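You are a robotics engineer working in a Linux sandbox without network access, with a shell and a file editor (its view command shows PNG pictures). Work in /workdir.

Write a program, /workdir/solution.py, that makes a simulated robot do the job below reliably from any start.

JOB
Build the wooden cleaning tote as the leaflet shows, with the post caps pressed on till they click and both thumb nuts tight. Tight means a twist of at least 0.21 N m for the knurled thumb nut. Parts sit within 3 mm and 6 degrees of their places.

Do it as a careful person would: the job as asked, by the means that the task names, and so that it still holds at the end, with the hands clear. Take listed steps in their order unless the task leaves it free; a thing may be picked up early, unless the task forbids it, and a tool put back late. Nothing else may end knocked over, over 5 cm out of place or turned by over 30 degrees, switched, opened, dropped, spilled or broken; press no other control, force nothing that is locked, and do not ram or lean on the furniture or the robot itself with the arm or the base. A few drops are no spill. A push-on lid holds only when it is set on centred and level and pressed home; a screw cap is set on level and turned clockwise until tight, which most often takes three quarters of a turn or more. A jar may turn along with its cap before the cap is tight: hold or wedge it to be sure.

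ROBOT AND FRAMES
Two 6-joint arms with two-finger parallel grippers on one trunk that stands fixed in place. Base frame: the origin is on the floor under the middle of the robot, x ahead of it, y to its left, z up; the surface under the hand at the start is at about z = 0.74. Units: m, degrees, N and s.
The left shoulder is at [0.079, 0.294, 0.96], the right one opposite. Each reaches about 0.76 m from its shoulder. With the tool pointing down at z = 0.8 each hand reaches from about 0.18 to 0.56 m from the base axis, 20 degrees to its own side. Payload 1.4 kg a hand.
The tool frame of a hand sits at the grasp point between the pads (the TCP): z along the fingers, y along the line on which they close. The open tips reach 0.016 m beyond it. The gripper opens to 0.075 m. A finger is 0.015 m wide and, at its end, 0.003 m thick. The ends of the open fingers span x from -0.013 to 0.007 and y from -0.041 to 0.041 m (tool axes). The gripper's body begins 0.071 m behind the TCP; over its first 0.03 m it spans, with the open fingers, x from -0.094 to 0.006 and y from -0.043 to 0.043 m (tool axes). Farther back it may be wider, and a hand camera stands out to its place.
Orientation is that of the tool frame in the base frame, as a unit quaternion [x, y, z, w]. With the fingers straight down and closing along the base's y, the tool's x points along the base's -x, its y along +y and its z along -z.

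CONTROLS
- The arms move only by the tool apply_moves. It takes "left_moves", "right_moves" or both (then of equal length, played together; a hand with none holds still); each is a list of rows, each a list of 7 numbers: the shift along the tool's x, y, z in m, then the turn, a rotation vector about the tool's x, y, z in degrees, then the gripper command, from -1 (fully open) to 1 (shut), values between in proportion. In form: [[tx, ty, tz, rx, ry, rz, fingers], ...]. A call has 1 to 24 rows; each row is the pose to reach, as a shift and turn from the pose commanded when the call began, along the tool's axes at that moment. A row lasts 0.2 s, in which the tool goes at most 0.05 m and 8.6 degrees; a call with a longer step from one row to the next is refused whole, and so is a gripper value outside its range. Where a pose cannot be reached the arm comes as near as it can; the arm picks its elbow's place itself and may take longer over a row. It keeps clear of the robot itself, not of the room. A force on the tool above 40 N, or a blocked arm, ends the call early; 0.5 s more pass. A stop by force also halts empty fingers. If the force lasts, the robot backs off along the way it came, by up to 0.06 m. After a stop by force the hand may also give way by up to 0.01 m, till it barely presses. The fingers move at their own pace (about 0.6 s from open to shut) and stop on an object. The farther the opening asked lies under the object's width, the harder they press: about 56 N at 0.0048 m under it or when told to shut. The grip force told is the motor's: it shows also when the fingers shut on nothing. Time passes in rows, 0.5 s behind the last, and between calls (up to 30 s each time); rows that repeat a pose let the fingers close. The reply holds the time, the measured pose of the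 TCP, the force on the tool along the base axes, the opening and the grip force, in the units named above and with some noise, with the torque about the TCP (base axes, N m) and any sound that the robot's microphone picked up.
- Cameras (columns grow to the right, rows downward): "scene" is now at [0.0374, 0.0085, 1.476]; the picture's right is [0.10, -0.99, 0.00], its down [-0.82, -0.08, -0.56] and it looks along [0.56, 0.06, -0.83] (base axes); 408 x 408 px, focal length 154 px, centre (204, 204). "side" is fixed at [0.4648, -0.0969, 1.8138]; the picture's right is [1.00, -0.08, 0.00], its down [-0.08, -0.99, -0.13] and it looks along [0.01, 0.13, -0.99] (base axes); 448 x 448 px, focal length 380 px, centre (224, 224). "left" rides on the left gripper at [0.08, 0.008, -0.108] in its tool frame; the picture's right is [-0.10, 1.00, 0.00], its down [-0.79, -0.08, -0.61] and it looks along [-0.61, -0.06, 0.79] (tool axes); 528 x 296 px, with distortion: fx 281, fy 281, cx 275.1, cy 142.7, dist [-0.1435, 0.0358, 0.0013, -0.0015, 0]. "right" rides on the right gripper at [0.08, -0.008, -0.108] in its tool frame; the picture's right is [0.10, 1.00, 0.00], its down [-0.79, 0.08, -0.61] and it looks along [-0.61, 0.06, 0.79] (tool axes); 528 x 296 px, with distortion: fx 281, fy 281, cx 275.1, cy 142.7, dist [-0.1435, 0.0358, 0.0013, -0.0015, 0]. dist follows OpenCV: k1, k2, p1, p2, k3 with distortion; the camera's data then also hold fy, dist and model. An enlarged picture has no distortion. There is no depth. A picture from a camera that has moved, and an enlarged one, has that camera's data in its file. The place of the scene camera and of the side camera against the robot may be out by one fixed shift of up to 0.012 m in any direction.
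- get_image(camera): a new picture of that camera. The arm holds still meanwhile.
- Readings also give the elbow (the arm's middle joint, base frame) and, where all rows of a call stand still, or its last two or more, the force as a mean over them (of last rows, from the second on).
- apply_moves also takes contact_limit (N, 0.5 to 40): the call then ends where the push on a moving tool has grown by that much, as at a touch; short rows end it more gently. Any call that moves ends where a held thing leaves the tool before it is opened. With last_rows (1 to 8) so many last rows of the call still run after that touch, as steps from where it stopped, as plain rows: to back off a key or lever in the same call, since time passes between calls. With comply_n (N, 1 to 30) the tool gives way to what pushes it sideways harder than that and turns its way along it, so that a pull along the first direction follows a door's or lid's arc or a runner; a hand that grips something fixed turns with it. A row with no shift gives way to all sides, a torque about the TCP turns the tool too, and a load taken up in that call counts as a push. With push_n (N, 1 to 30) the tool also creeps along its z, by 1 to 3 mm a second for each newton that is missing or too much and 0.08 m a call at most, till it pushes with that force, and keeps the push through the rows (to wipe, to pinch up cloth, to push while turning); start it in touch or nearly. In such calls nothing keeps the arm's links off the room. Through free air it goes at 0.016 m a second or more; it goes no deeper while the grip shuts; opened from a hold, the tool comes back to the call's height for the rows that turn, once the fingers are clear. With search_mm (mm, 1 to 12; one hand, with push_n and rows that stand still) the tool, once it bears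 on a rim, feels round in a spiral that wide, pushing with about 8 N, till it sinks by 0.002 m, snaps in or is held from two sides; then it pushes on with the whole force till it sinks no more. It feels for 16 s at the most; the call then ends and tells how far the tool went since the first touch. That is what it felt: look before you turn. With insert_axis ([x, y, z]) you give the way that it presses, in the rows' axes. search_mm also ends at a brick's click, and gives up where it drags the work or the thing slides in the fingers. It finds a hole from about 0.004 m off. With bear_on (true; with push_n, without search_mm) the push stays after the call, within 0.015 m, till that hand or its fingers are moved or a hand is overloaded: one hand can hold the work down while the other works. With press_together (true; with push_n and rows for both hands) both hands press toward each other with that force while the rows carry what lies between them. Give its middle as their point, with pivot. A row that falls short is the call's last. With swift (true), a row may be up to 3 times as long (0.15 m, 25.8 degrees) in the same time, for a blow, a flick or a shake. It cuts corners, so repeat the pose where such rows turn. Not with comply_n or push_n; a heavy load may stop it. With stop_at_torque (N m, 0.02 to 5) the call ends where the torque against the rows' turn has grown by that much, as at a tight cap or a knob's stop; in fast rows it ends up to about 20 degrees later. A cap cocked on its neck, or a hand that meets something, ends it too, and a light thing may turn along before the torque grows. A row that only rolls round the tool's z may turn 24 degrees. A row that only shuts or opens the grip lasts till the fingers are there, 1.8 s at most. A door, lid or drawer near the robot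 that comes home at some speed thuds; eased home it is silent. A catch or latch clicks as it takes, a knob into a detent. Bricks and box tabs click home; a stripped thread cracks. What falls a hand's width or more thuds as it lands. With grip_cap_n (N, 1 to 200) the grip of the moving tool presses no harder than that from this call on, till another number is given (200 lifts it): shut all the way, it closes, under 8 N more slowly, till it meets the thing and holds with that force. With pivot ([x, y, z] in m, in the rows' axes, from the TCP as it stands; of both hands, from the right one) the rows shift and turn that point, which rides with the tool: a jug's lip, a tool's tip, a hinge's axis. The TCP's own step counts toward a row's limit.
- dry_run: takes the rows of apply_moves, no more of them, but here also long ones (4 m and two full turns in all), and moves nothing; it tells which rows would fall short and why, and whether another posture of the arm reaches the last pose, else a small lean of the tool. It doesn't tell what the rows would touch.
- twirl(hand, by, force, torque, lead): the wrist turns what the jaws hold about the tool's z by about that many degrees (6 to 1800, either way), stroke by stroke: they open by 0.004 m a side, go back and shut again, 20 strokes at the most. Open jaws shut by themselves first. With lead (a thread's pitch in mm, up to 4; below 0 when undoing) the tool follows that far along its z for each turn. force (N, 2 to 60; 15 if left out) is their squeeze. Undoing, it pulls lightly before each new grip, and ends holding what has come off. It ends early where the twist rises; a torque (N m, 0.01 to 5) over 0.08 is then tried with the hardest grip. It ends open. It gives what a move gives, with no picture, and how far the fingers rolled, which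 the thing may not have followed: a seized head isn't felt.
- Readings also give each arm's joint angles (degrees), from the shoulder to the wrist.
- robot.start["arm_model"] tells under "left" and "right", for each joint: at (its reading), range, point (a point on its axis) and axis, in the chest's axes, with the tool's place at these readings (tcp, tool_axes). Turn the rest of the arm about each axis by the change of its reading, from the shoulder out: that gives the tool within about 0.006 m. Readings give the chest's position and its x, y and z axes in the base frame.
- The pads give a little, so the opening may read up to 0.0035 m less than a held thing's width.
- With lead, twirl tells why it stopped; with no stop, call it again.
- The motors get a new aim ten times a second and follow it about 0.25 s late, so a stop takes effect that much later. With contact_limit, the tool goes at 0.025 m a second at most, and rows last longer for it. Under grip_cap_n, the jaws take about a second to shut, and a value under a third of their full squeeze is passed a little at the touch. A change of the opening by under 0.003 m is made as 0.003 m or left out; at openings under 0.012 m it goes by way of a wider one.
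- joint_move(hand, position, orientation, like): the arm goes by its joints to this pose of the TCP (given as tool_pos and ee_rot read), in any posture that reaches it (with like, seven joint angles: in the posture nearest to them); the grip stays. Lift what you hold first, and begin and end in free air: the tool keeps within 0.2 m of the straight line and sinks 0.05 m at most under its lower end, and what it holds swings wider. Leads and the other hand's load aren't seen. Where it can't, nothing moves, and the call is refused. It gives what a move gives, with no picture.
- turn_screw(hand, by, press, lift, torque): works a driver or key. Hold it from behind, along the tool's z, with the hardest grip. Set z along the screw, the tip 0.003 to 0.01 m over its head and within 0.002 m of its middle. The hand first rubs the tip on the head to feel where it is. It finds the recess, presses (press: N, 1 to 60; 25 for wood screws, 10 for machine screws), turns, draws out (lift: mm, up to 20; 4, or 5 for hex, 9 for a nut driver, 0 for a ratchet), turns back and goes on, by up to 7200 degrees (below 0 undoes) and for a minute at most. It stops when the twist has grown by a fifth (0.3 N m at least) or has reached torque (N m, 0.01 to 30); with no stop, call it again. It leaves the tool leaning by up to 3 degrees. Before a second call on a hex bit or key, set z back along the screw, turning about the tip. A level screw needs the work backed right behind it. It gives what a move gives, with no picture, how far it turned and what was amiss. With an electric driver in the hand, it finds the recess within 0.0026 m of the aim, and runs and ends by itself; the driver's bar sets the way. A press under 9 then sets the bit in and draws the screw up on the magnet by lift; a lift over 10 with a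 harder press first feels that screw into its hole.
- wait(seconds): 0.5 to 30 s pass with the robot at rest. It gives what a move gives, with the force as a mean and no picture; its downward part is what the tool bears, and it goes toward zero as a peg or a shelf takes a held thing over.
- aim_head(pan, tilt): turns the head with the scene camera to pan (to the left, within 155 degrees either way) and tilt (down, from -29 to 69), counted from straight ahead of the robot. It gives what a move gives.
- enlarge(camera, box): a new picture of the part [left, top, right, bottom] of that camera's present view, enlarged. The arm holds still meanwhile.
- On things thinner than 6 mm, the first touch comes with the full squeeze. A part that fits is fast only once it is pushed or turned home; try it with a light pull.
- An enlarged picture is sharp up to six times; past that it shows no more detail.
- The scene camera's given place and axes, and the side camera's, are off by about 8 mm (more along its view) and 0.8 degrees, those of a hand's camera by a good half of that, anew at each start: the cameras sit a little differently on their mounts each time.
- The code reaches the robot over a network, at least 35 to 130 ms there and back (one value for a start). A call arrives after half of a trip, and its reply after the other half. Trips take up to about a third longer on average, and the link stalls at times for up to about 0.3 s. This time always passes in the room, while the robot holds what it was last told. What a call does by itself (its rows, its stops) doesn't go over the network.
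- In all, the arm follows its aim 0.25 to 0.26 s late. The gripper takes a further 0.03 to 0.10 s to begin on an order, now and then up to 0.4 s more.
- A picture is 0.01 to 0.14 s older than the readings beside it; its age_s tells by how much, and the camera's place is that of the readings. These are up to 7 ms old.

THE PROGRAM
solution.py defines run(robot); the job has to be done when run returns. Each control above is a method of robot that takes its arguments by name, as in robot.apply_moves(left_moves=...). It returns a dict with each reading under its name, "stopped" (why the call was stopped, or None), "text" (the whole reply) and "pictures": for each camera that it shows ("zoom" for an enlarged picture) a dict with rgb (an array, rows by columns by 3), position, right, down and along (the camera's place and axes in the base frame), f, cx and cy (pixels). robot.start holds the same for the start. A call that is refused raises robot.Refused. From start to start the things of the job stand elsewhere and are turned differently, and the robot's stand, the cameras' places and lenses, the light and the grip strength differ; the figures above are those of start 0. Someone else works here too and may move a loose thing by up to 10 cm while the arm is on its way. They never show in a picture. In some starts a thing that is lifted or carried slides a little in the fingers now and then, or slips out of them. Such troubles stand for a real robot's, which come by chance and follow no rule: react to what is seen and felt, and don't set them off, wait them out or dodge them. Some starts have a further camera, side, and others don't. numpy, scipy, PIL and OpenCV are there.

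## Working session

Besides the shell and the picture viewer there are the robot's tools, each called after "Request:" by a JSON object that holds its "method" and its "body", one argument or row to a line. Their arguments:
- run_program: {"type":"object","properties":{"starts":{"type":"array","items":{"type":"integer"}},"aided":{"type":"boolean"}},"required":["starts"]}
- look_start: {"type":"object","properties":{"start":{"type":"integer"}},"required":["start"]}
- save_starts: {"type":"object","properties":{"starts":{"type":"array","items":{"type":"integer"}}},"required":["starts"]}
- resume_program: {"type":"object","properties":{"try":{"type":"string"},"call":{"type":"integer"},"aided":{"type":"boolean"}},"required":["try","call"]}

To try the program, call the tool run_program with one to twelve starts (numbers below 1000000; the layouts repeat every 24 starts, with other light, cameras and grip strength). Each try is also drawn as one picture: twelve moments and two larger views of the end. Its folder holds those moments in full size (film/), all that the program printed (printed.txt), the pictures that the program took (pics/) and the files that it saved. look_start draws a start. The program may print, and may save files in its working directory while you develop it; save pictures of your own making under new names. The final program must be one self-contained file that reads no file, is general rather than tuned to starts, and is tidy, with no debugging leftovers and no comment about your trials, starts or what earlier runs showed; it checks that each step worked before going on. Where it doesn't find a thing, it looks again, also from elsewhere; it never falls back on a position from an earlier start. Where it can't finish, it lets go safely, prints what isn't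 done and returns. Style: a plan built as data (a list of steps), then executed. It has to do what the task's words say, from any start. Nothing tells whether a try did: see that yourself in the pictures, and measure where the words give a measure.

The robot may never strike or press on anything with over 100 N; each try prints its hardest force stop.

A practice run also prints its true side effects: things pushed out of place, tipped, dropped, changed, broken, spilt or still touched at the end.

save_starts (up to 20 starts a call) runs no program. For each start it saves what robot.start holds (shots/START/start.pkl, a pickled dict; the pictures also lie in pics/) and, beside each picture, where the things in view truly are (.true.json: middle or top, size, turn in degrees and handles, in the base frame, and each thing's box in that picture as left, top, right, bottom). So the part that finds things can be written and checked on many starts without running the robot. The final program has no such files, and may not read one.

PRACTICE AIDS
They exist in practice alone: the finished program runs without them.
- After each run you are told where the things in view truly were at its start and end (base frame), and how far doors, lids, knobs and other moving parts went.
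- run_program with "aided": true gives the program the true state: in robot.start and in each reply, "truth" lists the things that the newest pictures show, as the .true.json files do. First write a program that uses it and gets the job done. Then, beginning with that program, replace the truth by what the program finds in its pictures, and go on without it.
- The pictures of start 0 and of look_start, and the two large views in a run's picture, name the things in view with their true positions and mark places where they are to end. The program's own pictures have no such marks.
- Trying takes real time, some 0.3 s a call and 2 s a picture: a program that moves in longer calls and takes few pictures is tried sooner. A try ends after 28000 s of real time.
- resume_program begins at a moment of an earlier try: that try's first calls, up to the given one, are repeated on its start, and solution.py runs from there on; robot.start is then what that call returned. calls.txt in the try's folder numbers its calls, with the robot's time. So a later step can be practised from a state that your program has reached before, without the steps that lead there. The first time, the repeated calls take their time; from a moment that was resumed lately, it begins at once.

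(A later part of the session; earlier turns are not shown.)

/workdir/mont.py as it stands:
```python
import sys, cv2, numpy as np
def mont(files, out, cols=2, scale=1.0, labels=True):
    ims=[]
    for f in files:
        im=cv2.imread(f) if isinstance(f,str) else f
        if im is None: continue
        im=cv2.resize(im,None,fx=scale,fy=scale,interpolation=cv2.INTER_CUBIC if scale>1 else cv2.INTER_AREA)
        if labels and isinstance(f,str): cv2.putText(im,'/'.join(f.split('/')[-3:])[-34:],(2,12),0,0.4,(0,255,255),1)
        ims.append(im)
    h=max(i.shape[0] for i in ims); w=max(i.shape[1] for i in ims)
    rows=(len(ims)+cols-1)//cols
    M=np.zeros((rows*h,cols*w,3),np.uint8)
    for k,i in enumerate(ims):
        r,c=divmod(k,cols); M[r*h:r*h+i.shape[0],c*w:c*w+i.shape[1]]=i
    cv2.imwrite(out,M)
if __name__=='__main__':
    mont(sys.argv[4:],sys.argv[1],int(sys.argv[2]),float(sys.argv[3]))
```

```bash
cd /workdir; cat runs/003*/printed.txt; ls runs/003*/pics | head -30
```

```text
still 0.6 0.8 [0.2193, 0.5118, 0.9681] [-0.002, 1.0, 0.004, 0.003] [0.4, 0.2, 0.4] [] None
t: 0.8
left_tool_pos: [0.2193, 0.5118, 0.9681]
left_ee_rot: [-0.002, 1.0, 0.004, 0.003]
left_ft_force: [0.4, 0.2, 0.4]
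left_mean force: [-0.17, -0.15, -0.17]
left_torque: [-0.01, 0.0, 0.01]
left_finger_gap: 0.0749
left_grip_force: 0.1
left_joint angles: [-46.1, 4.3, 0.0, 102.9, 72.3, 90.1, -46.0]
left_elbow: [0.0869, 0.329, 1.223]
right_tool_pos: [0.2918, -0.4098, 0.9653]
right_ee_rot: [0.0, 1.0, -0.008, -0.007]
right_ft_force: [-0.8, 0.6, 0.7]
right_mean force: [0.13, 0.07, -0.26]
right_torque: [0.03, -0.01, -0.02]
right_finger_gap: 0.0749
right_grip_force: 0.1
right_joint angles: [-21.1, 5.9, 0.0, 101.9, 72.7, 91.1, -21.1]
right_elbow: [0.1039, -0.317, 1.223]
left joints allow a turn about the tool's z of: [70.0, -170.0]
chest position: [-0.0001, -0.0, 0.96]
chest axes: [[1.0, 0.0, 0.0], [0.0, 1.0, 0.0], [0.0, 0.0, 1.0]]
head pan, tilt: [11.2, 60.9]
['stopped', 'text', 't', 'left_tool_pos', 'left_ee_rot', 'left_ft_force', 'left_mean force', 'left_torque', 'left_finger_gap', 'left_grip_force', 'left_joint angles', 'left_elbow', 'right_tool_pos', 'right_ee_rot', 'right_ft_force', 'right_mean force', 'right_torque', 'right_finger_gap', 'right_grip_force', 'right_joint angles', 'right_elbow', "left joints allow a turn about the tool's z of", 'chest position', 'chest axes', 'head pan, tilt', 'pictures']
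Traceback (most recent call last):
  File "solution.py", line 9, in run
    r=robot.joint_move(hand='left',position=[0.40,0.15,1.02],orientation=[0,1,0,0]); show('jm',r); print(r['text'])
Refused: it found no way there; nothing moved
000_left.json
000_left.png
000_right.json
000_right.png
000_scene.json
000_scene.png
000_side.json
000_side.png
```

```bash
cd /workdir; cat > kin.py <<'EOF'
import numpy as np, pickle
from scipy.spatial.transform import Rotation as Rot
IDX=[0,1,3,4,5,6]
def rot(ax,a):
    return Rot.from_rotvec(np.asarray(ax)*a).as_matrix()
class Kin:
    def __init__(s,start,side):
        m=start['arm_model'][side]
        c=np.array(start['chest position'])
        s.q0=np.radians(np.array(m['at'])[IDX]); s.lim=np.radians(np.array(m['range'])[IDX])
        s.pt=np.array(m['point'])[IDX]+c; s.ax=np.array(m['axis'])[IDX]; s.ax/=np.linalg.norm(s.ax,axis=1)[:,None]
        s.T0=np.eye(4); u,_,v=np.linalg.svd(np.array(m['tool_axes']).T); s.T0[:3,:3]=u@v; s.T0[:3,3]=np.array(m['tcp'])+c
    def fk(s,q,jac=False):
        T=np.eye(4); A=[];P=[]
        for i in range(6):
            A.append(T[:3,:3]@s.ax[i]); P.append(T[:3,:3]@s.pt[i]+T[:3,3])
            M=np.eye(4); M[:3,:3]=rot(s.ax[i],q[i]-s.q0[i]); M[:3,3]=s.pt[i]-M[:3,:3]@s.pt[i]
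            T=T@M
        T=T@s.T0
        if jac:
            A=np.array(A);P=np.array(P)
            return T,np.vstack([np.cross(A,T[:3,3]-P).T,A.T]),A,P
        return T
    def ik(s,T,q=None):
        q=s.q0.copy() if q is None else q.copy()
        for i in range(60):
            C,J,_,_=s.fk(q,True)
            e=np.r_[T[:3,3]-C[:3,3],Rot.from_matrix(T[:3,:3]@C[:3,:3].T).as_rotvec()]
            if np.abs(e).max()<1e-6: return q,True
            d=J.T@np.linalg.solve(J@J.T+1e-5*np.eye(6),e)
            q=q+d*min(1,0.4/np.abs(d).max())
        return q,False
if __name__=='__main__':
    st=pickle.load(open('shots/0/start.pkl','rb'))
    np.set_printoptions(precision=4,suppress=True,linewidth=200)
    for side in ('left','right'):
        k=Kin(st,side)
        T,J,A,P=k.fk(np.radians([0,0,90,0,90,0]),True); print(T,A,P,sep='\n')
    k=Kin(st,'left')
    print('z\\r',np.arange(0.1,0.72,0.04))
    for z in np.arange(0.75,1.1,0.03):
        row=[]
        q=None
        for r in np.arange(0.1,0.72,0.04):
            T=np.eye(4);T[:3,:3]=np.diag([-1,1,-1.]);T[:3,3]=[0.06+r,0.3,z]
            q,ok=k.ik(T)
            d=np.degrees(q)
            bad=[i for i in range(6) if not k.lim[i,0]<=q[i]<=k.lim[i,1]]
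            row.append('%4d/%3d/%3d%s'%(d[1],d[2],d[3],'!' if bad else ' ') if ok else '     --      ')
        print('%.2f'%z,''.join(row))
EOF
python3 kin.py
```

```text
[[ 0.0001  0.0001  1.      0.5654]
 [ 0.0001  1.     -0.0001  0.3001]
 [-1.      0.0001  0.0001  1.2402]
 [ 0.      0.      0.      1.    ]]
[[ 0.      0.     -1.    ]
 [ 0.      1.      0.    ]
 [ 0.      1.      0.    ]
 [ 0.      1.     -0.    ]
 [-0.0001  0.      1.    ]
 [-1.      0.0001 -0.0001]]
[[0.0601 0.3001 0.9192]
 [0.0801 0.3001 0.9601]
 [0.0801 0.3001 1.2241]
 [0.3251 0.3001 1.2841]
 [0.3991 0.3001 1.3237]
 [0.4344 0.3001 1.2842]]
[[-0.0001 -0.      1.      0.5653]
 [ 0.0001  1.      0.     -0.2999]
 [-1.      0.0001 -0.0001  1.2401]
 [ 0.      0.      0.      1.    ]]
[[ 0.      0.      1.    ]
 [ 0.      1.      0.    ]
 [ 0.      1.     -0.    ]
 [ 0.      1.      0.    ]
 [-0.0001  0.     -1.    ]
 [ 1.      0.     -0.0001]]
[[ 0.0601 -0.2999  0.9192]
 [ 0.0801 -0.2999  0.9601]
 [ 0.0801 -0.2999  1.2241]
 [ 0.3251 -0.2998  1.284 ]
 [ 0.3991 -0.2999  1.3236]
 [ 0.4344 -0.2999  1.284 ]]
z\r [0.1  0.14 0.18 0.22 0.26 0.3  0.34 0.38 0.42 0.46 0.5  0.54 0.58 0.62 0.66 0.7 ]
0.75    5/165/  9   12/156/ 11   18/146/ 15   23/136/ 19   29/126/ 23   35/115/ 29   41/103/ 34   48/ 90/ 41   56/ 74/ 48   66/ 53/ 59      --           --           --           --           --           --      
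0.78   -5/162/ 22    3/154/ 22   10/145/ 24   17/135/ 26   24/125/ 30   30/114/ 34   37/102/ 39   44/ 89/ 45   53/ 73/ 53   64/ 52/ 63      --           --           --           --           --           --      
0.81  -14/159/ 35   -4/151/ 32    4/142/ 32   12/133/ 34   19/123/ 37   26/112/ 40   33/100/ 45   41/ 87/ 51   50/ 71/ 58   62/ 48/ 68      --           --           --           --           --           --      
0.84  -20/154/ 46  -10/147/ 42    0/139/ 41    7/130/ 42   15/120/ 44   23/109/ 47   30/ 97/ 51   39/ 84/ 56   48/ 67/ 63   61/ 43/ 74      --           --           --           --           --           --      
0.87  -25/149/ 55  -14/142/ 51   -4/135/ 49    3/126/ 49   12/116/ 50   20/106/ 53   28/ 94/ 57   37/ 80/ 62   47/ 63/ 69   61/ 35/ 82      --           --           --           --           --           --      
0.90  -27/143/ 63  -17/137/ 59   -7/130/ 57    1/121/ 56    9/112/ 57   18/102/ 59   26/ 90/ 63   35/ 75/ 68   46/ 57/ 75      --           --           --           --           --           --           --      
0.93  -28/137/ 71  -18/131/ 67   -9/124/ 64    0/116/ 63    8/107/ 64   16/ 96/ 66   25/ 84/ 69   35/ 70/ 74   47/ 49/ 83      --           --           --           --           --           --           --      
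0.96  -29/130/ 78  -19/125/ 74  -10/118/ 71   -1/110/ 70    7/101/ 71   15/ 91/ 73   25/ 78/ 76   35/ 62/ 81   49/ 38/ 92!     --           --           --           --           --           --           --      
0.99  -28/123/ 84  -19/118/ 81  -10/111/ 78   -1/104/ 77    6/ 95/ 78   15/ 84/ 79   25/ 70/ 83   36/ 53/ 89!     --           --           --           --           --           --           --           --      
1.02  -27/115/ 91! -18/110/ 87   -9/104/ 85   -1/ 96/ 84    7/ 87/ 85   16/ 76/ 87   27/ 61/ 91!  40/ 39/ 99!     --           --           --           --           --           --           --           --      
1.05  -24/107/ 97! -16/102/ 94!  -8/ 96/ 92!   0/ 88/ 91!   9/ 78/ 92!  18/ 66/ 94!  30/ 49/100!     --           --           --           --           --           --           --           --           --      
1.08  -22/ 98/103! -14/ 93/100!  -6/ 87/ 99!   2/ 78/ 98!  11/ 68/ 99!  22/ 54/103!  38/ 28/113!     --           --           --           --           --           --           --           --           --      
```

Request:
{"method": "run_program", "body": {
  "starts": [1],
  "aided": true
}}

```text
start 1: the program ran to its end; ended at 45 s after 58 calls; force stops 0; side effects: none; picture: runs/004_start1/film.png
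truly, at the start (base frame, m): tote base middle [0.486, 0.09, 0.834], turned 86.0 degrees; grooved post middle [0.408, -0.159, 0.78], turned 142.0 degrees; grooved post middle [0.432, -0.236, 0.78], turned 118.0 degrees; grooved post middle [0.322, -0.232, 0.78], turned -141.0 degrees; grooved post middle [0.498, -0.184, 0.78], turned 175.0 degrees; tote panel middle [0.423, 0.412, 0.783], turned -95.0 degrees; tote panel middle [0.491, 0.407, 0.783], turned -95.0 degrees; tote panel middle [0.525, 0.404, 0.783], turned -95.0 degrees; tote panel middle [0.627, 0.396, 0.783], turned -95.0 degrees; tote panel middle [0.457, 0.409, 0.783], turned -95.0 degrees; tote panel middle [0.593, 0.398, 0.783], turned -95.0 degrees; tote panel middle [0.559, 0.401, 0.783], turned -95.0 degrees; handle bar middle [0.36, 0.233, 0.747], turned -174.0 degrees; post cap middle [0.268, -0.244, 0.751], turned 22.0 degrees; post cap middle [0.522, -0.126, 0.751], turned -98.0 degrees; post cap middle [0.546, -0.176, 0.751], turned 121.0 degrees
truly, at the end (base frame, m): tote base middle [0.486, 0.09, 0.834], turned 86.0 degrees; grooved post middle [0.408, -0.159, 0.78], turned 142.0 degrees; grooved post middle [0.432, -0.236, 0.78], turned 118.0 degrees; grooved post middle [0.322, -0.232, 0.78], turned -141.0 degrees; grooved post middle [0.498, -0.184, 0.78], turned 175.0 degrees; tote panel middle [0.423, 0.412, 0.783], turned -95.0 degrees; tote panel middle [0.491, 0.407, 0.783], turned -95.0 degrees; tote panel middle [0.525, 0.404, 0.783], turned -95.0 degrees; tote panel middle [0.627, 0.396, 0.783], turned -95.0 degrees; tote panel middle [0.457, 0.409, 0.783], turned -95.0 degrees; tote panel middle [0.593, 0.398, 0.783], turned -95.0 degrees; tote panel middle [0.559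, 0.401, 0.783], turned -95.0 degrees; handle bar middle [0.36, 0.233, 0.747], turned -174.0 degrees; post cap middle [0.268, -0.244, 0.751], turned 22.0 degrees; post cap middle [0.522, -0.126, 0.751], turned -98.0 degrees; post cap middle [0.546, -0.176, 0.751], turned 121.0 degrees
nel', 'centre': [0.627, 0.396, 0.783], 'size': [0.095, 0.004, 0.074], 'yaw': -95.0, 'tilt': 0, 'foot_top_z': [0.746, 0.82]}, {'name': 'tote panel', 'centre': [0.457, 0.409, 0.783], 'size': [0.095, 0.004, 0.074], 'yaw': -95.0, 'tilt': 0, 'foot_top_z': [0.746, 0.82]}, {'name': 'tote panel', 'centre': [0.593, 0.398, 0.783], 'size': [0.095, 0.004, 0.074], 'yaw': -95.0, 'tilt': 0, 'foot_top_z': [0.746, 0.82]}, {'name': 'tote panel', 'centre': [0.559, 0.401, 0.783], 'size': [0.095, 0.004, 0.074], 'yaw': -95.0, 'tilt': 0, 'foot_top_z': [0.746, 0.82]}, {'name': 'handle bar', 'centre': [0.36, 0.233, 0.747], 'size': [0.026, 0.148, 0.014], 'yaw': -174.0, 'tilt': 0, 'foot_top_z': [0.74, 0.754]}, {'name': 'post cap', 'centre': [0.268, -0.244, 0.751], 'size': [0.028, 0.028, 0.022], 'yaw': 22.0, 'tilt': 0, 'foot_top_z': [0.74, 0.762]}, {'name': 'post cap', 'centre': [0.522, -0.126, 0.751], 'size': [0.028, 0.028, 0.022], 'yaw': -98.0, 'tilt': 0, 'foot_top_z': [0.74, 0.762]}, {'name': 'post cap', 'centre': [0.546, -0.176, 0.751], 'size': [0.028, 0.028, 0.022], 'yaw': 121.0, 'tilt': 0, 'foot_top_z': [0.74, 0.762]}], 'pictures': {}}
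1.89 times; it has an f, cx and cy of its own {'position': array([0.2854, 0.1534, 1.0713]), 'right': array([ 0.0966,  0.9953, -0.0099]), 'down': array([ 0.7877, -0.0703,  0.612 ]), 'along': array([ 0.6084, -0.067 , -0.7908]), 'f': 531.1, 'cx': 212.7, 'cy': 184.0, 'age_s': 0.042, 'rgb': (296, 528, 3)} 35.4837486743927
1.93 times; it has an f, cx and cy of its own {'position': array([0.2854, 0.1534, 1.0713]), 'right': array([ 0.0966,  0.9953, -0.0099]), 'down': array([ 0.7877, -0.0703,  0.612 ]), 'along': array([ 0.6084, -0.067 , -0.7908]), 'f': 542.6, 'cx': 352.8, 'cy': 183.8, 'age_s': 0.041, 'rgb': (296, 528, 3)} 36.080514669418335
0.86 times; it has an f, cx and cy of its own {'position': array([0.2854, 0.1534, 1.0713]), 'right': array([ 0.0966,  0.9953, -0.0099]), 'down': array([ 0.7877, -0.0703,  0.612 ]), 'along': array([ 0.6084, -0.067 , -0.7908]), 'f': 242.5, 'cx': 274.3, 'cy': 143.4, 'age_s': 0.031, 'rgb': (296, 528, 3)} 36.55171275138855
1.62 times; it has an f, cx and cy of its own {'position': array([0.2854, 0.1534, 1.0713]), 'right': array([ 0.0966,  0.9953, -0.0099]), 'down': array([ 0.7877, -0.0703,  0.612 ]), 'along': array([ 0.6084, -0.067 , -0.7908]), 'f': 454.7, 'cx': 310.6, 'cy': 289.9, 'age_s': 0.02, 'rgb': (296, 528, 3)} 37.0019896030426
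head 37.9 44.9 [0.3648, 0.1451, 0.9634] [0.0, 1.0, -0.004, 0.0] [-1.2, 0.6, -0.3] [] None
```

```bash
cd /workdir; cut -c1-600 runs/004*/printed.txt | grep -v -e '^right_' -e '^chest'; ls runs/004*/pics | head -30
```

```text
still 0.7 0.8 [0.2193, 0.5118, 0.9681] [-0.002, 1.0, 0.004, 0.003] [0.4, 0.2, 0.4] [] None
jm 2.0 2.4 [0.3598, 0.1481, 0.9609] [0.003, 1.0, -0.005, 0.0] [2.0, 0.1, -0.2] [] None
t: 2.4
left_tool_pos: [0.3598, 0.1481, 0.9609]
left_ee_rot: [0.003, 1.0, -0.005, 0.0]
left_ft_force: [2.0, 0.1, -0.2]
left_torque: [-0.01, 0.02, -0.12]
left_finger_gap: 0.0749
left_grip_force: 0.0
left_joint angles: [23.6, 22.8, 0.0, 81.5, 75.4, 89.4, 23.3]
left_elbow: [0.172, 0.2511, 1.203]
head pan, tilt: [11.2, 60.9]
x+1 2.6 3.2 [0.3595, 0.1479, 0.9607] [0.002, 1.0, -0.005, 0.001] [0.0, -0.4, 0.6] [] None
x+1 3.2 4.0 [0.3595, 0.1479, 0.9607] [0.002, 1.0, -0.005, 0.0] [1.5, -0.6, 0.7] [] None
x+1 3.8 4.8 [0.3574, 0.1479, 0.9601] [0.002, 1.0, -0.004, -0.003] [2.4, -1.1, -1.5] [] None
x+1 4.4 5.5 [0.3564, 0.1485, 0.9586] [0.001, 1.0, -0.004, -0.004] [1.7, -0.6, 0.0] [] None
x+1 5.2 6.3 [0.3545, 0.1491, 0.9587] [0.002, 1.0, -0.003, -0.005] [1.3, -0.3, 0.7] [] None
x+1 5.8 7.1 [0.354, 0.1493, 0.9585] [0.001, 1.0, -0.003, -0.005] [2.2, -1.0, 1.1] [] None
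x-1 6.2 7.9 [0.3542, 0.1496, 0.9585] [0.001, 1.0, -0.003, -0.006] [-0.8, 1.1, -0.4] [] None
x-1 6.8 8.7 [0.355, 0.1494, 0.9591] [0.001, 1.0, -0.004, -0.004] [-1.0, 0.1, -0.9] [] None
x-1 7.4 9.5 [0.3551, 0.1493, 0.9591] [0.0, 1.0, -0.004, -0.004] [-1.3, 0.2, -0.8] [] None
x-1 7.9 10.3 [0.3573, 0.1487, 0.9607] [0.0, 1.0, -0.004, -0.001] [1.6, -0.6, 1.7] [] None
x-1 8.5 11.1 [0.3577, 0.1491, 0.9611] [-0.001, 1.0, -0.005, -0.002] [-4.9, 1.9, -3.2] [] None
x-1 9.3 11.9 [0.3586, 0.1486, 0.9604] [-0.001, 1.0, -0.005, -0.002] [-3.3, 1.2, -1.8] [] None
x-1 9.9 12.7 [0.3586, 0.1486, 0.9605] [-0.001, 1.0, -0.005, -0.002] [-2.1, 0.6, -0.8] [] None
x-1 10.5 13.5 [0.3601, 0.148, 0.9603] [-0.001, 1.0, -0.004, -0.001] [-1.7, 0.0, 0.0] [] None
x-1 11.1 14.4 [0.3619, 0.1475, 0.961] [-0.001, 1.0, -0.004, -0.001] [-1.8, 0.4, 0.3] [] None
x-1 11.7 15.2 [0.3623, 0.1477, 0.9605] [-0.001, 1.0, -0.004, -0.001] [-3.0, 1.7, -0.6] [] None
y+1 12.3 16.0 [0.3627, 0.1492, 0.9605] [-0.001, 1.0, -0.004, -0.001] [-2.8, 1.0, -1.0] [] None
y+1 13.0 16.8 [0.3633, 0.1492, 0.9615] [-0.001, 1.0, -0.005, 0.0] [-0.3, -0.2, 0.1] [] None
y+1 13.7 17.6 [0.3632, 0.1492, 0.9614] [-0.001, 1.0, -0.005, 0.0] [0.1, -0.6, -0.6] [] None
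y+1 14.3 18.4 [0.3633, 0.1513, 0.9606] [-0.001, 1.0, -0.004, -0.001] [0.8, -0.3, 1.6] [] None
y+1 15.0 19.2 [0.3635, 0.1518, 0.9607] [-0.001, 1.0, -0.004, -0.001] [1.4, -0.4, 1.3] [] None
y+1 15.6 20.0 [0.3629, 0.1542, 0.9592] [-0.002, 1.0, -0.003, -0.004] [6.5, -3.0, 2.4] [] None
y-1 16.2 20.8 [0.3628, 0.1539, 0.9591] [-0.001, 1.0, -0.003, -0.004] [-0.9, 0.6, -1.4] [] None
y-1 16.7 21.6 [0.3627, 0.1529, 0.9595] [0.0, 1.0, -0.004, -0.003] [-1.2, 1.1, -1.2] [] None
y-1 17.3 22.4 [0.3624, 0.1524, 0.9596] [0.0, 1.0, -0.004, -0.003] [-2.6, 0.9, -1.5] [] None
y-1 18.1 23.1 [0.3625, 0.1524, 0.9597] [0.0, 1.0, -0.004, -0.003] [-0.8, 1.2, -0.8] [] None
y-1 18.6 23.9 [0.3629, 0.1506, 0.9606] [0.0, 1.0, -0.004, -0.002] [-1.0, 1.2, 0.4] [] None
y-1 19.2 24.7 [0.3633, 0.1492, 0.9611] [0.001, 1.0, -0.004, -0.002] [-6.1, 3.2, -1.9] [] None
y-1 19.8 25.5 [0.3635, 0.1487, 0.9612] [0.0, 1.0, -0.004, -0.001] [-0.9, 1.2, -0.3] [] None
y-1 20.4 26.3 [0.3631, 0.1481, 0.9613] [0.001, 1.0, -0.004, -0.001] [-1.6, 0.7, -1.2] [] None
y-1 21.0 27.1 [0.3628, 0.1465, 0.9609] [0.001, 1.0, -0.004, -0.001] [-1.1, 1.1, -1.0] [] None
y-1 21.7 27.9 [0.3631, 0.146, 0.9602] [0.001, 1.0, -0.004, -0.001] [-4.2, 2.0, -2.0] [] None
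z+1 22.5 28.7 [0.3631, 0.1461, 0.9603] [0.001, 1.0, -0.004, -0.001] [-0.9, 0.9, -0.5] [] None
z+1 23.1 29.5 [0.3636, 0.1459, 0.9601] [0.001, 1.0, -0.005, 0.0] [-0.3, 0.8, 1.0] [] None
z+1 23.7 30.3 [0.3635, 0.1459, 0.9602] [0.001, 1.0, -0.004, 0.0] [-1.6, 0.3, 0.5] [] None
z+1 24.3 31.1 [0.3631, 0.1462, 0.9578] [0.001, 1.0, -0.004, -0.002] [0.2, 1.3, 0.5] [] None
z+1 24.9 31.9 [0.3635, 0.146, 0.9577] [0.001, 1.0, -0.004, -0.001] [-0.1, 0.8, 0.0] [] None
z+1 25.5 32.6 [0.3635, 0.1465, 0.9566] [0.0, 1.0, -0.004, -0.001] [0.6, -0.4, -0.1] [] None
z-1 26.1 33.4 [0.3633, 0.1456, 0.9567] [0.0, 1.0, -0.004, -0.001] [0.1, 0.8, 0.3] [] None
z-1 27.0 34.2 [0.3635, 0.1461, 0.9563] [0.0, 1.0, -0.004, -0.002] [-1.6, 0.9, -1.2] [] None
z-1 27.7 35.0 [0.3638, 0.1456, 0.958] [0.0, 1.0, -0.004, -0.001] [-2.7, 1.4, -0.1] [] None
z-1 28.3 35.8 [0.3639, 0.1454, 0.9581] [0.0, 1.0, -0.004, -0.001] [-2.0, 0.4, -0.6] [] None
z-1 28.9 36.6 [0.3633, 0.1456, 0.9585] [0.0, 1.0, -0.004, -0.002] [-0.7, 0.5, -0.3] [] None
z-1 29.5 37.4 [0.3636, 0.1457, 0.9593] [0.0, 1.0, -0.004, -0.001] [-2.1, 0.2, -1.0] [] None
z-1 30.1 38.2 [0.3631, 0.1459, 0.9605] [0.0, 1.0, -0.004, -0.003] [-5.6, 2.7, -2.9] [] None
z-1 30.7 39.0 [0.3644, 0.1451, 0.9616] [0.0, 1.0, -0.004, 0.0] [-1.1, 1.7, -1.0] [] None
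z-1 31.5 39.8 [0.3644, 0.1449, 0.9633] [0.0, 1.0, -0.004, -0.001] [-4.4, 2.1, -2.0] [] None
z-1 32.1 40.6 [0.3647, 0.1452, 0.9635] [0.0, 1.0, -0.004, 0.0] [-0.5, 0.4, 0.1] [] None
wait 34.0 43.1 [0.3648, 0.1451, 0.9634] [0.0, 1.0, -0.004, 0.0] [-1.5, 1.0, -1.4] [] None
['stopped', 'text', 'taken', 'truth', 'pictures']
taken
{'stopped': None, 'text': 'left hand would fall short: row 1 (row 1: joint 4 at its end (1 is at the shoulder); short by 0.327 m and 0.0 degrees; no clear posture reaches the last pose from here)', 'left hand would fall short': 'row 1 (row 1: joint 4 at its end (1 is at the shoulder); short by 0.327 m and 0.0 degrees; no clear posture reaches the last pose from here)', 'truth': [{'name': 'tote base', 'centre': [0.486, 0.09, 0.834], 'size': [0.264, 0.154, 0.189], 'yaw': 86.0, 'tilt': 0, 'foot_top_z': [0.74, 0.929]}, {'name': 'grooved post', 'centre': [0.408, -0.159, 0.78], 'size': [0.024, 0.024
1.89 times; it has an f, cx and cy of its own {'position': array([0.2854, 0.1534, 1.0713]), 'right': array([ 0.0966,  0.9953, -0.0099]), 'down': array([ 0.7877, -0.0703,  0.612 ]), 'along': array([ 0.6084, -0.067 , -0.7908]), 'f': 531.1, 'cx': 212.7, 'cy': 184.0, 'age_s': 0.042, 'rgb': (296, 528, 3)} 35.4837486743927
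1.93 times; it has an f, cx and cy of its own {'position': array([0.2854, 0.1534, 1.0713]), 'right': array([ 0.0966,  0.9953, -0.0099]), 'down': array([ 0.7877, -0.0703,  0.612 ]), 'along': array([ 0.6084, -0.067 , -0.7908]), 'f': 542.6, 'cx': 352.8, 'cy': 183.8, 'age_s': 0.041, 'rgb': (296, 528, 3)} 36.080514669418335
0.86 times; it has an f, cx and cy of its own {'position': array([0.2854, 0.1534, 1.0713]), 'right': array([ 0.0966,  0.9953, -0.0099]), 'down': array([ 0.7877, -0.0703,  0.612 ]), 'along': array([ 0.6084, -0.067 , -0.7908]), 'f': 242.5, 'cx': 274.3, 'cy': 143.4, 'age_s': 0.031, 'rgb': (296, 528, 3)} 36.55171275138855
1.62 times; it has an f, cx and cy of its own {'position': array([0.2854, 0.1534, 1.0713]), 'right': array([ 0.0966,  0.9953, -0.0099]), 'down': array([ 0.7877, -0.0703,  0.612 ]), 'along': array([ 0.6084, -0.067 , -0.7908]), 'f': 454.7, 'cx': 310.6, 'cy': 289.9, 'age_s': 0.02, 'rgb': (296, 528, 3)} 37.0019896030426
head 37.9 44.9 [0.3648, 0.1451, 0.9634] [0.0, 1.0, -0.004, 0.0] [-1.2, 0.6, -0.3] [] None
000_left.json
000_left.png
000_right.json
000_right.png
000_scene.json
000_scene.png
000_side.json
000_side.png
059_left.json
059_left.png
061_zoom.json
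061_zoom.png
062_zoom.json
062_zoom.png
063_zoom.json
063_zoom.png
064_zoom.json
064_zoom.png
```

```bash
cd /workdir; cat > explib.py <<'EOF'
import numpy as np, cv2, time, pickle
from scipy.spatial.transform import Rotation as Rot
np.set_printoptions(precision=4,suppress=True,linewidth=200)
def pose(p,R):
    T=np.eye(4);T[:3,:3]=R;T[:3,3]=p;return T
def down(yaw=0,tilt=0,roll=0):
    return Rot.from_euler('z',yaw,degrees=True).as_matrix()@np.diag([-1,1,-1.])@Rot.from_euler('y',-tilt,degrees=True).as_matrix()@Rot.from_euler('x',roll,degrees=True).as_matrix()
class A:
    def __init__(s,robot,side):
        s.robot=robot;s.side=side;s.r=robot.start;s.cmd=s.read();s.g=-1 if s.r[side+'_finger_gap']>0.07 else 1
    def read(s):
        return pose(s.r[s.side+'_tool_pos'],Rot.from_quat(s.r[s.side+'_ee_rot']).as_matrix())
    def rel(s,D,step=0.03,astep=7,**kw):
        t=D[:3,3];rv=Rot.from_matrix(D[:3,:3]).as_rotvec(degrees=True)
        n=max(1,int(np.ceil(max(np.linalg.norm(t)/step,np.linalg.norm(rv)/astep))))
        if n>24:
            H=pose(t/2,Rot.from_rotvec(rv/2,degrees=True).as_matrix())
            s.rel(H,step,astep,**kw); return s.rel(np.linalg.inv(H)@D,step,astep,**kw)
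        rows=[[*map(float,t*k/n),*map(float,rv*k/n),s.g] for k in range(1,n+1)]
        s.r=s.robot.apply_moves(**{s.side+'_moves':rows},**kw)
        s.cmd=s.cmd@D
        if s.r['stopped']: print('STOPPED',s.r['stopped']); s.cmd=s.read()
        return s.r
    def go(s,p,R,**kw):
        return s.rel(np.linalg.inv(s.cmd)@pose(p,R),**kw)
    def grip(s,g,**kw):
        s.g=g; s.r=s.robot.apply_moves(**{s.side+'_moves':[[0,0,0,0,0,0,g]]},**kw); return s.r
    def show(s,tag=''):
        r=s.r;k=s.side
        print(tag,r['t'],r[k+'_tool_pos'],r[k+'_ee_rot'],'F',r[k+'_ft_force'],'q',r[k+'_joint angles'],'gap',r[k+'_finger_gap'],r[k+'_grip_force'],r['stopped'])
LOG=[]
def snap(robot,name,cam,box=None,arm=None):
    r=robot.get_image(camera=cam) if box is None else robot.enlarge(camera=cam,box=box)
    p=r['pictures'][cam if box is None else 'zoom']
    cv2.imwrite(name+'.png',p['rgb'][:,:,::-1])
    rd={k:v for k,v in arm.r.items() if k not in('text','pictures','truth')} if arm else None
    LOG.append(dict(name=name,cam=cam,pic=p,read=rd,truth=r.get('truth'),cmd=arm.cmd.copy() if arm else None))
    pickle.dump(LOG,open('log.pkl','wb'))
    return p
def proj(p,X):
    d=np.asarray(X)-p['position']; z=d@p['along']
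    return np.stack([p['cx']+p['f']*(d@p['right'])/z,p['cy']+p['f']*(d@p['down'])/z],-1)
EOF
cat > exp.py <<'EOF'
def run(robot):
    L=A(robot,'left');R=A(robot,'right')
    sc=robot.start['pictures']['scene']
    def zoomat(name,X,half=34,arm=None):
        u,v=proj(sc,X); snap(robot,name,'scene',[int(u-half),int(v-half),int(u+half),int(v+half)],arm)
    zoomat('s_base',[0.486,0.09,0.80])
    zoomat('s_base_l',[0.486,0.19,0.79],17)
    zoomat('s_base_r',[0.486,-0.01,0.79],17)
    zoomat('s_base_m',[0.486,0.09,0.85],20)
    R.go([0.30,-0.23,0.96],down(0)); R.show()
    snap(robot,'r0','right',arm=R)
    R.go([0.27,-0.235,0.88],down(0)); R.show()
    snap(robot,'r1','right',arm=R)
    snap(robot,'r1z','right',[200,40,360,130],arm=R)
    R.go([0.24,-0.244,0.80],down(0)); R.show()
    snap(robot,'r2','right',arm=R)
    snap(robot,'r2z','right',[200,60,360,150],arm=R)
    R.go([0.25,-0.15,0.88],down(0)); R.go([0.27,-0.13,0.80],down(0)); R.show()
    snap(robot,'r3','right',arm=R)
    snap(robot,'r3z','right',[200,60,360,150],arm=R)
    R.go([0.28,-0.15,0.95],down(0))
    zoomat('s_hand0',[0.28,-0.15,1.02],55,R)
    snap(robot,'side_hand0','side',arm=R)
    R.go([0.30,-0.10,1.05],down(0,80))
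    zoomat('s_hand1',[0.24,-0.10,1.08],65,R)
    R.go([0.30,-0.10,1.05],down(0,80)@Rot.from_euler('z',80,degrees=True).as_matrix())
    zoomat('s_hand2',[0.24,-0.10,1.08],65,R)
    snap(robot,'side_hand2','side',arm=R)
    R.go([0.30,-0.10,1.05],down(0,80))
    R.go([0.30,-0.3,0.96],down(0))
    rng=np.random.default_rng(0)
    L.go([0.3,0.3,0.97],down(0))
    for k in range(26):
        yaw=rng.uniform(-75,20);tilt=rng.uniform(-12,20)
        c=np.array([0.486,0.10,0])+np.r_[rng.uniform(-.03,.03,2),0]
        d=rng.uniform(0.10,0.15)+0.004*tilt
        p=c-d*np.array([np.cos(np.radians(yaw)),np.sin(np.radians(yaw)),0]);p[2]=rng.uniform(0.955,0.97)
        L.go(p,down(yaw,tilt,rng.uniform(-8,8))); L.show(k)
        snap(robot,'l%02d'%k,'left',arm=L)
        if k%3==0: snap(robot,'l%02dz'%k,'left',[140,10,400,156],arm=L)
EOF
cat explib.py exp.py > solution.py
```

```text
(no output)
```

Request:
{"method": "run_program", "body": {
  "starts": [1],
  "aided": true
}}

```text
start 1: the program ran to its end; ended at 74 s after 88 calls; force stops 0; side effects: none; picture: runs/005_start1/film.png
truly, at the start (base frame, m): tote base middle [0.486, 0.09, 0.834], turned 86.0 degrees; grooved post middle [0.408, -0.159, 0.78], turned 142.0 degrees; grooved post middle [0.432, -0.236, 0.78], turned 118.0 degrees; grooved post middle [0.322, -0.232, 0.78], turned -141.0 degrees; grooved post middle [0.498, -0.184, 0.78], turned 175.0 degrees; tote panel middle [0.423, 0.412, 0.783], turned -95.0 degrees; tote panel middle [0.491, 0.407, 0.783], turned -95.0 degrees; tote panel middle [0.525, 0.404, 0.783], turned -95.0 degrees; tote panel middle [0.627, 0.396, 0.783], turned -95.0 degrees; tote panel middle [0.457, 0.409, 0.783], turned -95.0 degrees; tote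 panel middle [0.593, 0.398, 0.783], turned -95.0 degrees; tote panel middle [0.559, 0.401, 0.783], turned -95.0 degrees; handle bar middle [0.36, 0.233, 0.747], turned -174.0 degrees; post cap middle [0.268, -0.244, 0.751], turned 22.0 degrees; post cap middle [0.522, -0.126, 0.751], turned -98.0 degrees; post cap middle [0.546, -0.176, 0.751], turned 121.0 degrees
truly, at the end (base frame, m): tote base middle [0.486, 0.09, 0.834], turned 86.0 degrees; grooved post middle [0.408, -0.159, 0.78], turned 142.0 degrees; grooved post middle [0.432, -0.236, 0.78], turned 118.0 degrees; grooved post middle [0.322, -0.232, 0.78], turned -141.0 degrees; grooved post middle [0.498, -0.184, 0.78], turned 175.0 degrees; tote panel middle [0.423, 0.412, 0.783], turned -95.0 degrees; tote panel middle [0.491, 0.407, 0.783], turned -95.0 degrees; tote panel middle [0.525, 0.404, 0.783], turned -95.0 degrees; tote panel middle [0.627, 0.396, 0.783], turned -95.0 degrees; tote panel middle [0.457, 0.409, 0.783], turned -95.0 degrees; tote panel middle [0.593, 0.398, 0.783], turned -95.0 degrees; tote panel middle [0.559, 0.401, 0.783], turned -95.0 degrees; handle bar middle [0.36, 0.233, 0.747], turned -174.0 degrees; post cap middle [0.268, -0.244, 0.751], turned 22.0 degrees; post cap middle [0.522, -0.126, 0.751], turned -98.0 degrees; post cap middle [0.546, -0.176, 0.751], turned 121.0 degrees
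0749 0.0 None
9 42.8 [0.3502, 0.1403, 0.9554] [0.174, 0.982, 0.061, 0.05] F [3.1, -1.8, 1.4] q [31.7, 20.0, 0.0, 86.3, 70.9, 98.6, 11.4] gap 0.0749 0.0 None
10 44.4 [0.2786, 0.189, 0.9486] [0.131, 0.969, -0.035, 0.205] F [2.7, -2.2, 2.6] q [27.7, -18.3, 0.0, 127.7, 46.9, 94.1, 11.4] gap 0.0749 0.0 None
11 46.1 [0.2788, 0.0613, 0.9511] [-0.161, 0.962, -0.03, 0.217] F [-0.5, 3.1, -1.8] q [50.7, 0.4, 0.0, 111.0, 52.4, 109.8, 66.9] gap 0.0749 0.1 None
12 48.6 [0.3576, 0.2265, 0.9608] [0.311, 0.938, -0.073, 0.135] F [-2.1, 0.1, -0.2] q [11.7, 2.9, 0.0, 105.4, 57.2, 79.9, -23.7] gap 0.0749 0.0 None
13 51.3 [0.3952, 0.112, 0.9597] [-0.147, 0.984, -0.096, -0.03] F [-7.5, 3.1, -2.8] q [20.5, 30.3, 0.0, 72.4, 75.0, 78.7, 37.7] gap 0.0749 0.1 None
14 53.0 [0.2724, 0.0622, 0.9554] [-0.088, 0.98, 0.028, 0.177] F [1.3, -0.1, -0.6] q [51.3, 6.7, 0.0, 102.2, 62.2, 108.7, 60.1] gap 0.0749 0.0 None
15 54.9 [0.3618, 0.1438, 0.9606] [0.199, 0.973, 0.067, 0.094] F [-4.8, 1.4, -2.4] q [31.7, 17.3, 0.0, 88.5, 66.6, 100.9, 7.9] gap 0.0749 0.1 None
16 56.5 [0.3857, 0.124, 0.9559] [0.058, 0.996, -0.044, -0.043] F [-7.5, 3.9, -3.7] q [23.5, 34.9, 0.0, 65.6, 82.4, 83.6, 16.7] gap 0.0749 0.0 None
17 59.2 [0.42, 0.2531, 0.9596] [0.562, 0.823, 0.058, 0.062] F [1.7, -0.6, 1.3] q [14.8, 16.9, 0.0, 90.1, 64.1, 93.9, -54.1] gap 0.0749 0.0 None
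18 62.3 [0.3393, 0.082, 0.9568] [-0.079, 0.995, -0.054, 0.016] F [2.6, -1.5, 0.7] q [31.5, 20.4, 0.0, 85.7, 68.8, 86.0, 40.7] gap 0.0749 0.0 None
19 64.2 [0.3527, 0.1713, 0.9632] [0.187, 0.981, 0.025, 0.034] F [-2.9, 1.0, -0.3] q [25.2, 17.3, 0.0, 88.0, 71.6, 93.7, 3.5] gap 0.0749 0.1 None
20 65.3 [0.3525, 0.1456, 0.9635] [0.186, 0.973, 0.052, 0.126] F [-4.2, 3.0, -1.6] q [32.0, 11.5, 0.0, 95.1, 61.8, 100.8, 9.3] gap 0.0749 0.0 None
21 67.0 [0.3671, 0.0761, 0.9542] [-0.028, 0.997, -0.029, 0.07] F [-6.5, 5.0, -3.5] q [33.0, 23.9, 0.0, 80.7, 67.0, 91.7, 36.0] gap 0.0749 0.1 None
22 69.5 [0.374, 0.2279, 0.9513] [0.412, 0.9, -0.004, 0.141] F [-5.9, 0.8, -3.5] q [15.7, 4.3, 0.0, 106.2, 53.4, 87.1, -33.0] gap 0.0749 0.0 None
23 70.8 [0.389, 0.2012, 0.9578] [0.299, 0.95, -0.045, 0.075] F [-6.1, 2.4, -3.8] q [16.4, 17.0, 0.0, 89.1, 65.4, 84.7, -18.0] gap 0.0749 0.1 None
24 72.9 [0.3289, 0.1199, 0.9503] [-0.069, 0.991, -0.063, 0.094] F [-3.5, 2.1, -2.5] q [29.0, 6.9, 0.0, 103.7, 56.3, 89.8, 37.0] gap 0.0749 0.0 None
25 74.1 [0.3211, 0.1302, 0.958] [-0.027, 0.99, 0.026, 0.136] F [-3.8, 2.8, -3.3] q [34.4, 6.1, 0.0, 102.2, 60.7, 101.5, 36.5] gap 0.0749 0.0 None
```

```bash
cd /workdir; d=runs/005_start1; python3 mont.py tmp/a.png 3 1.3 $d/{s_base,s_base_l,s_base_r,s_hand0,s_hand1,s_hand2}.png;  python3 mont.py tmp/b.png 2 1.5 $d/{r1,r1z,r2,r2z,r3,r3z}.png
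```

```text
(no output)
```

View /workdir/tmp/a.png

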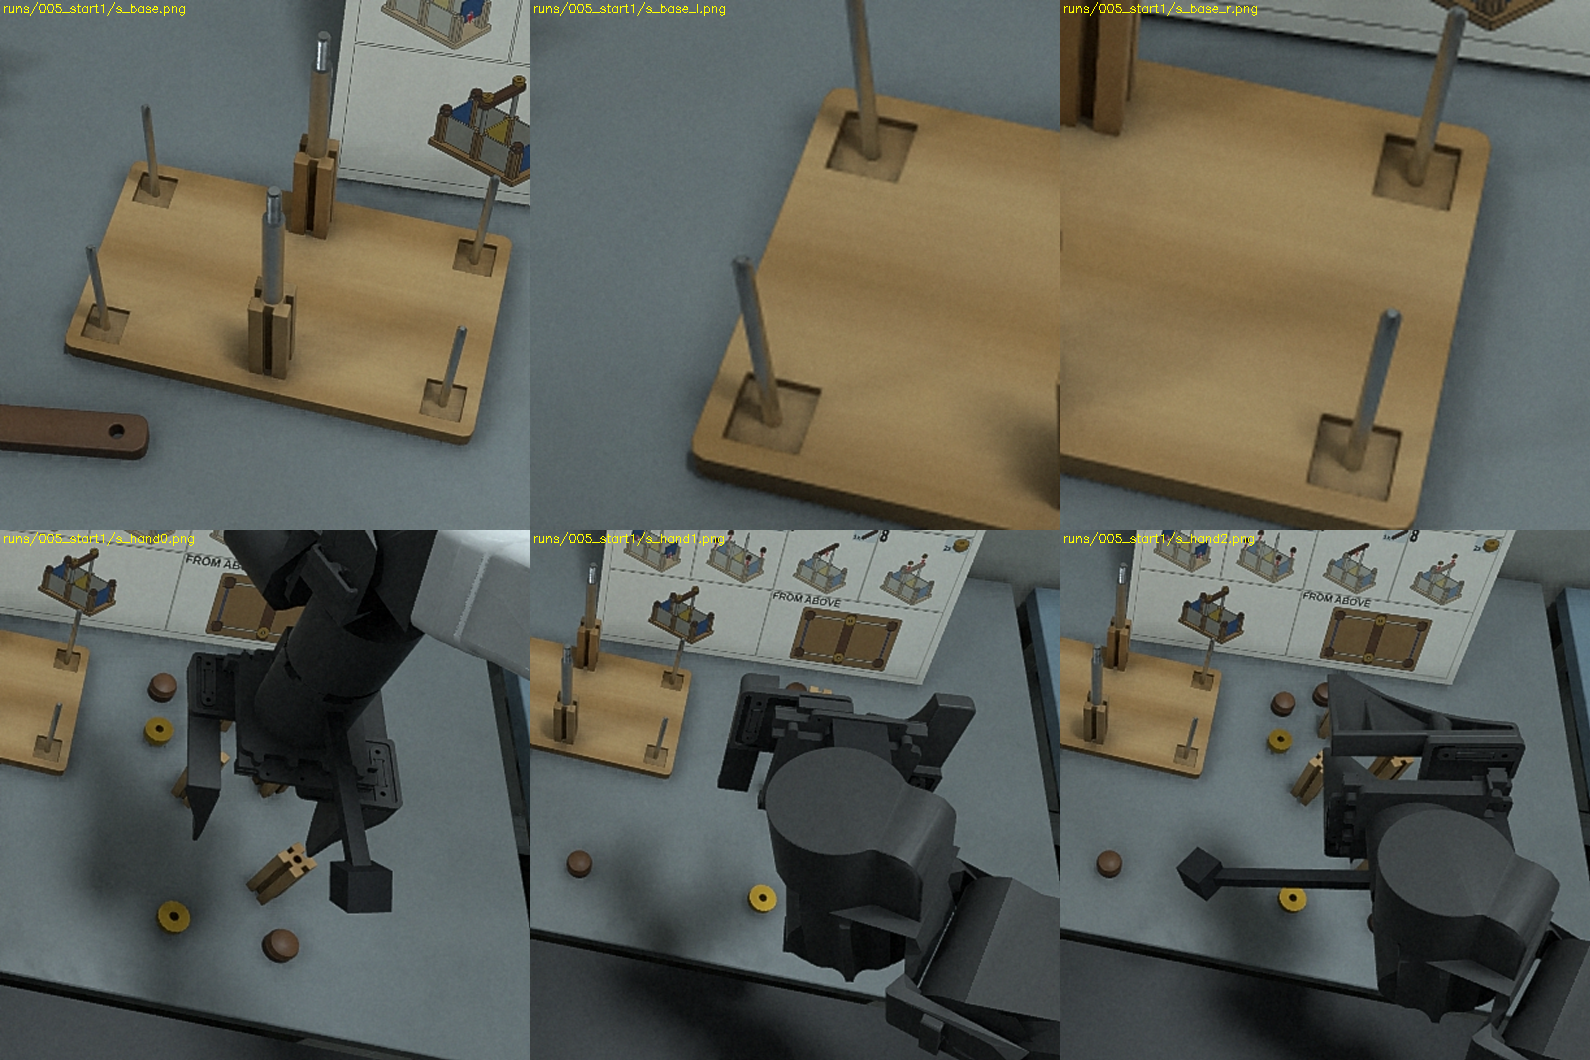

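View /workdir/tmp/b.png

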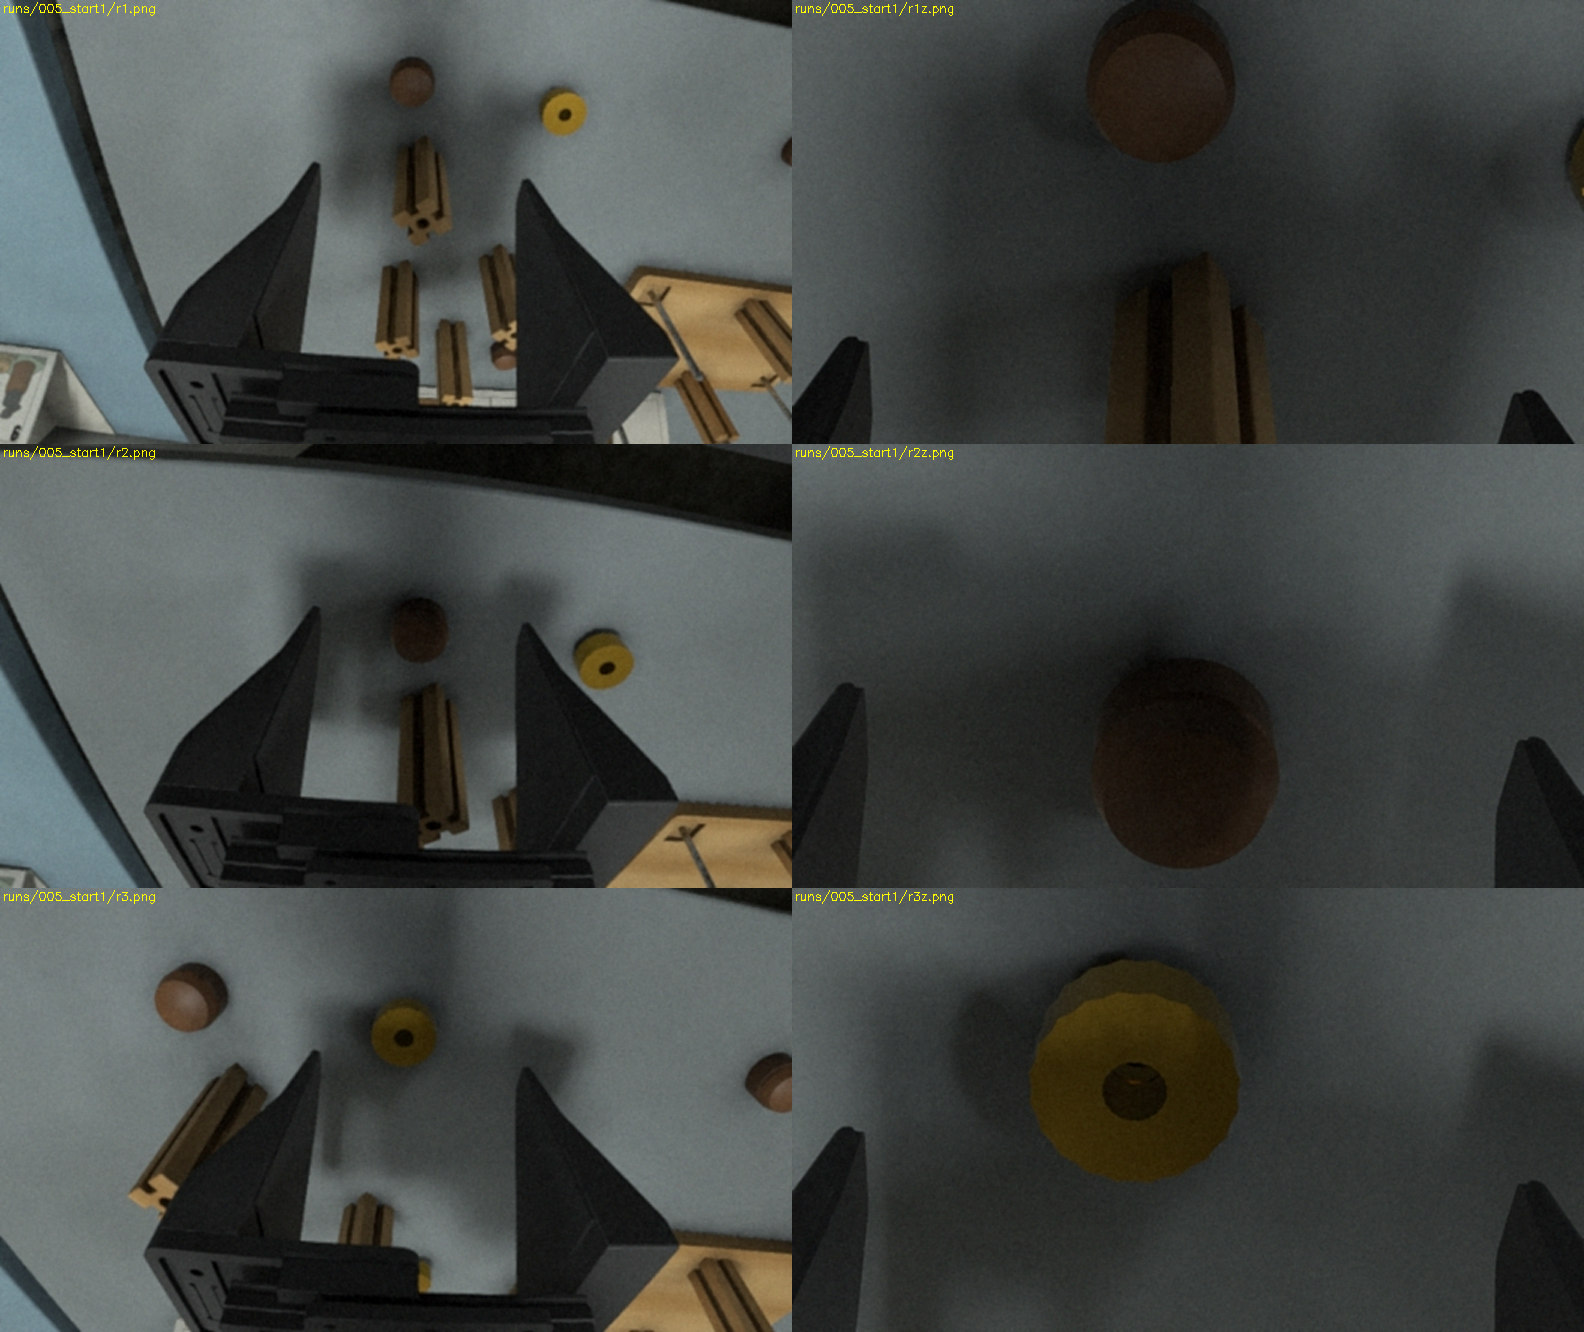

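```bash
cd /workdir; d=runs/005_start1; python3 mont.py tmp/a.png 2 1.5 $d/{l00,l00z,l03,l03z,l06,l06z}.png
```

```text
(no output)
```

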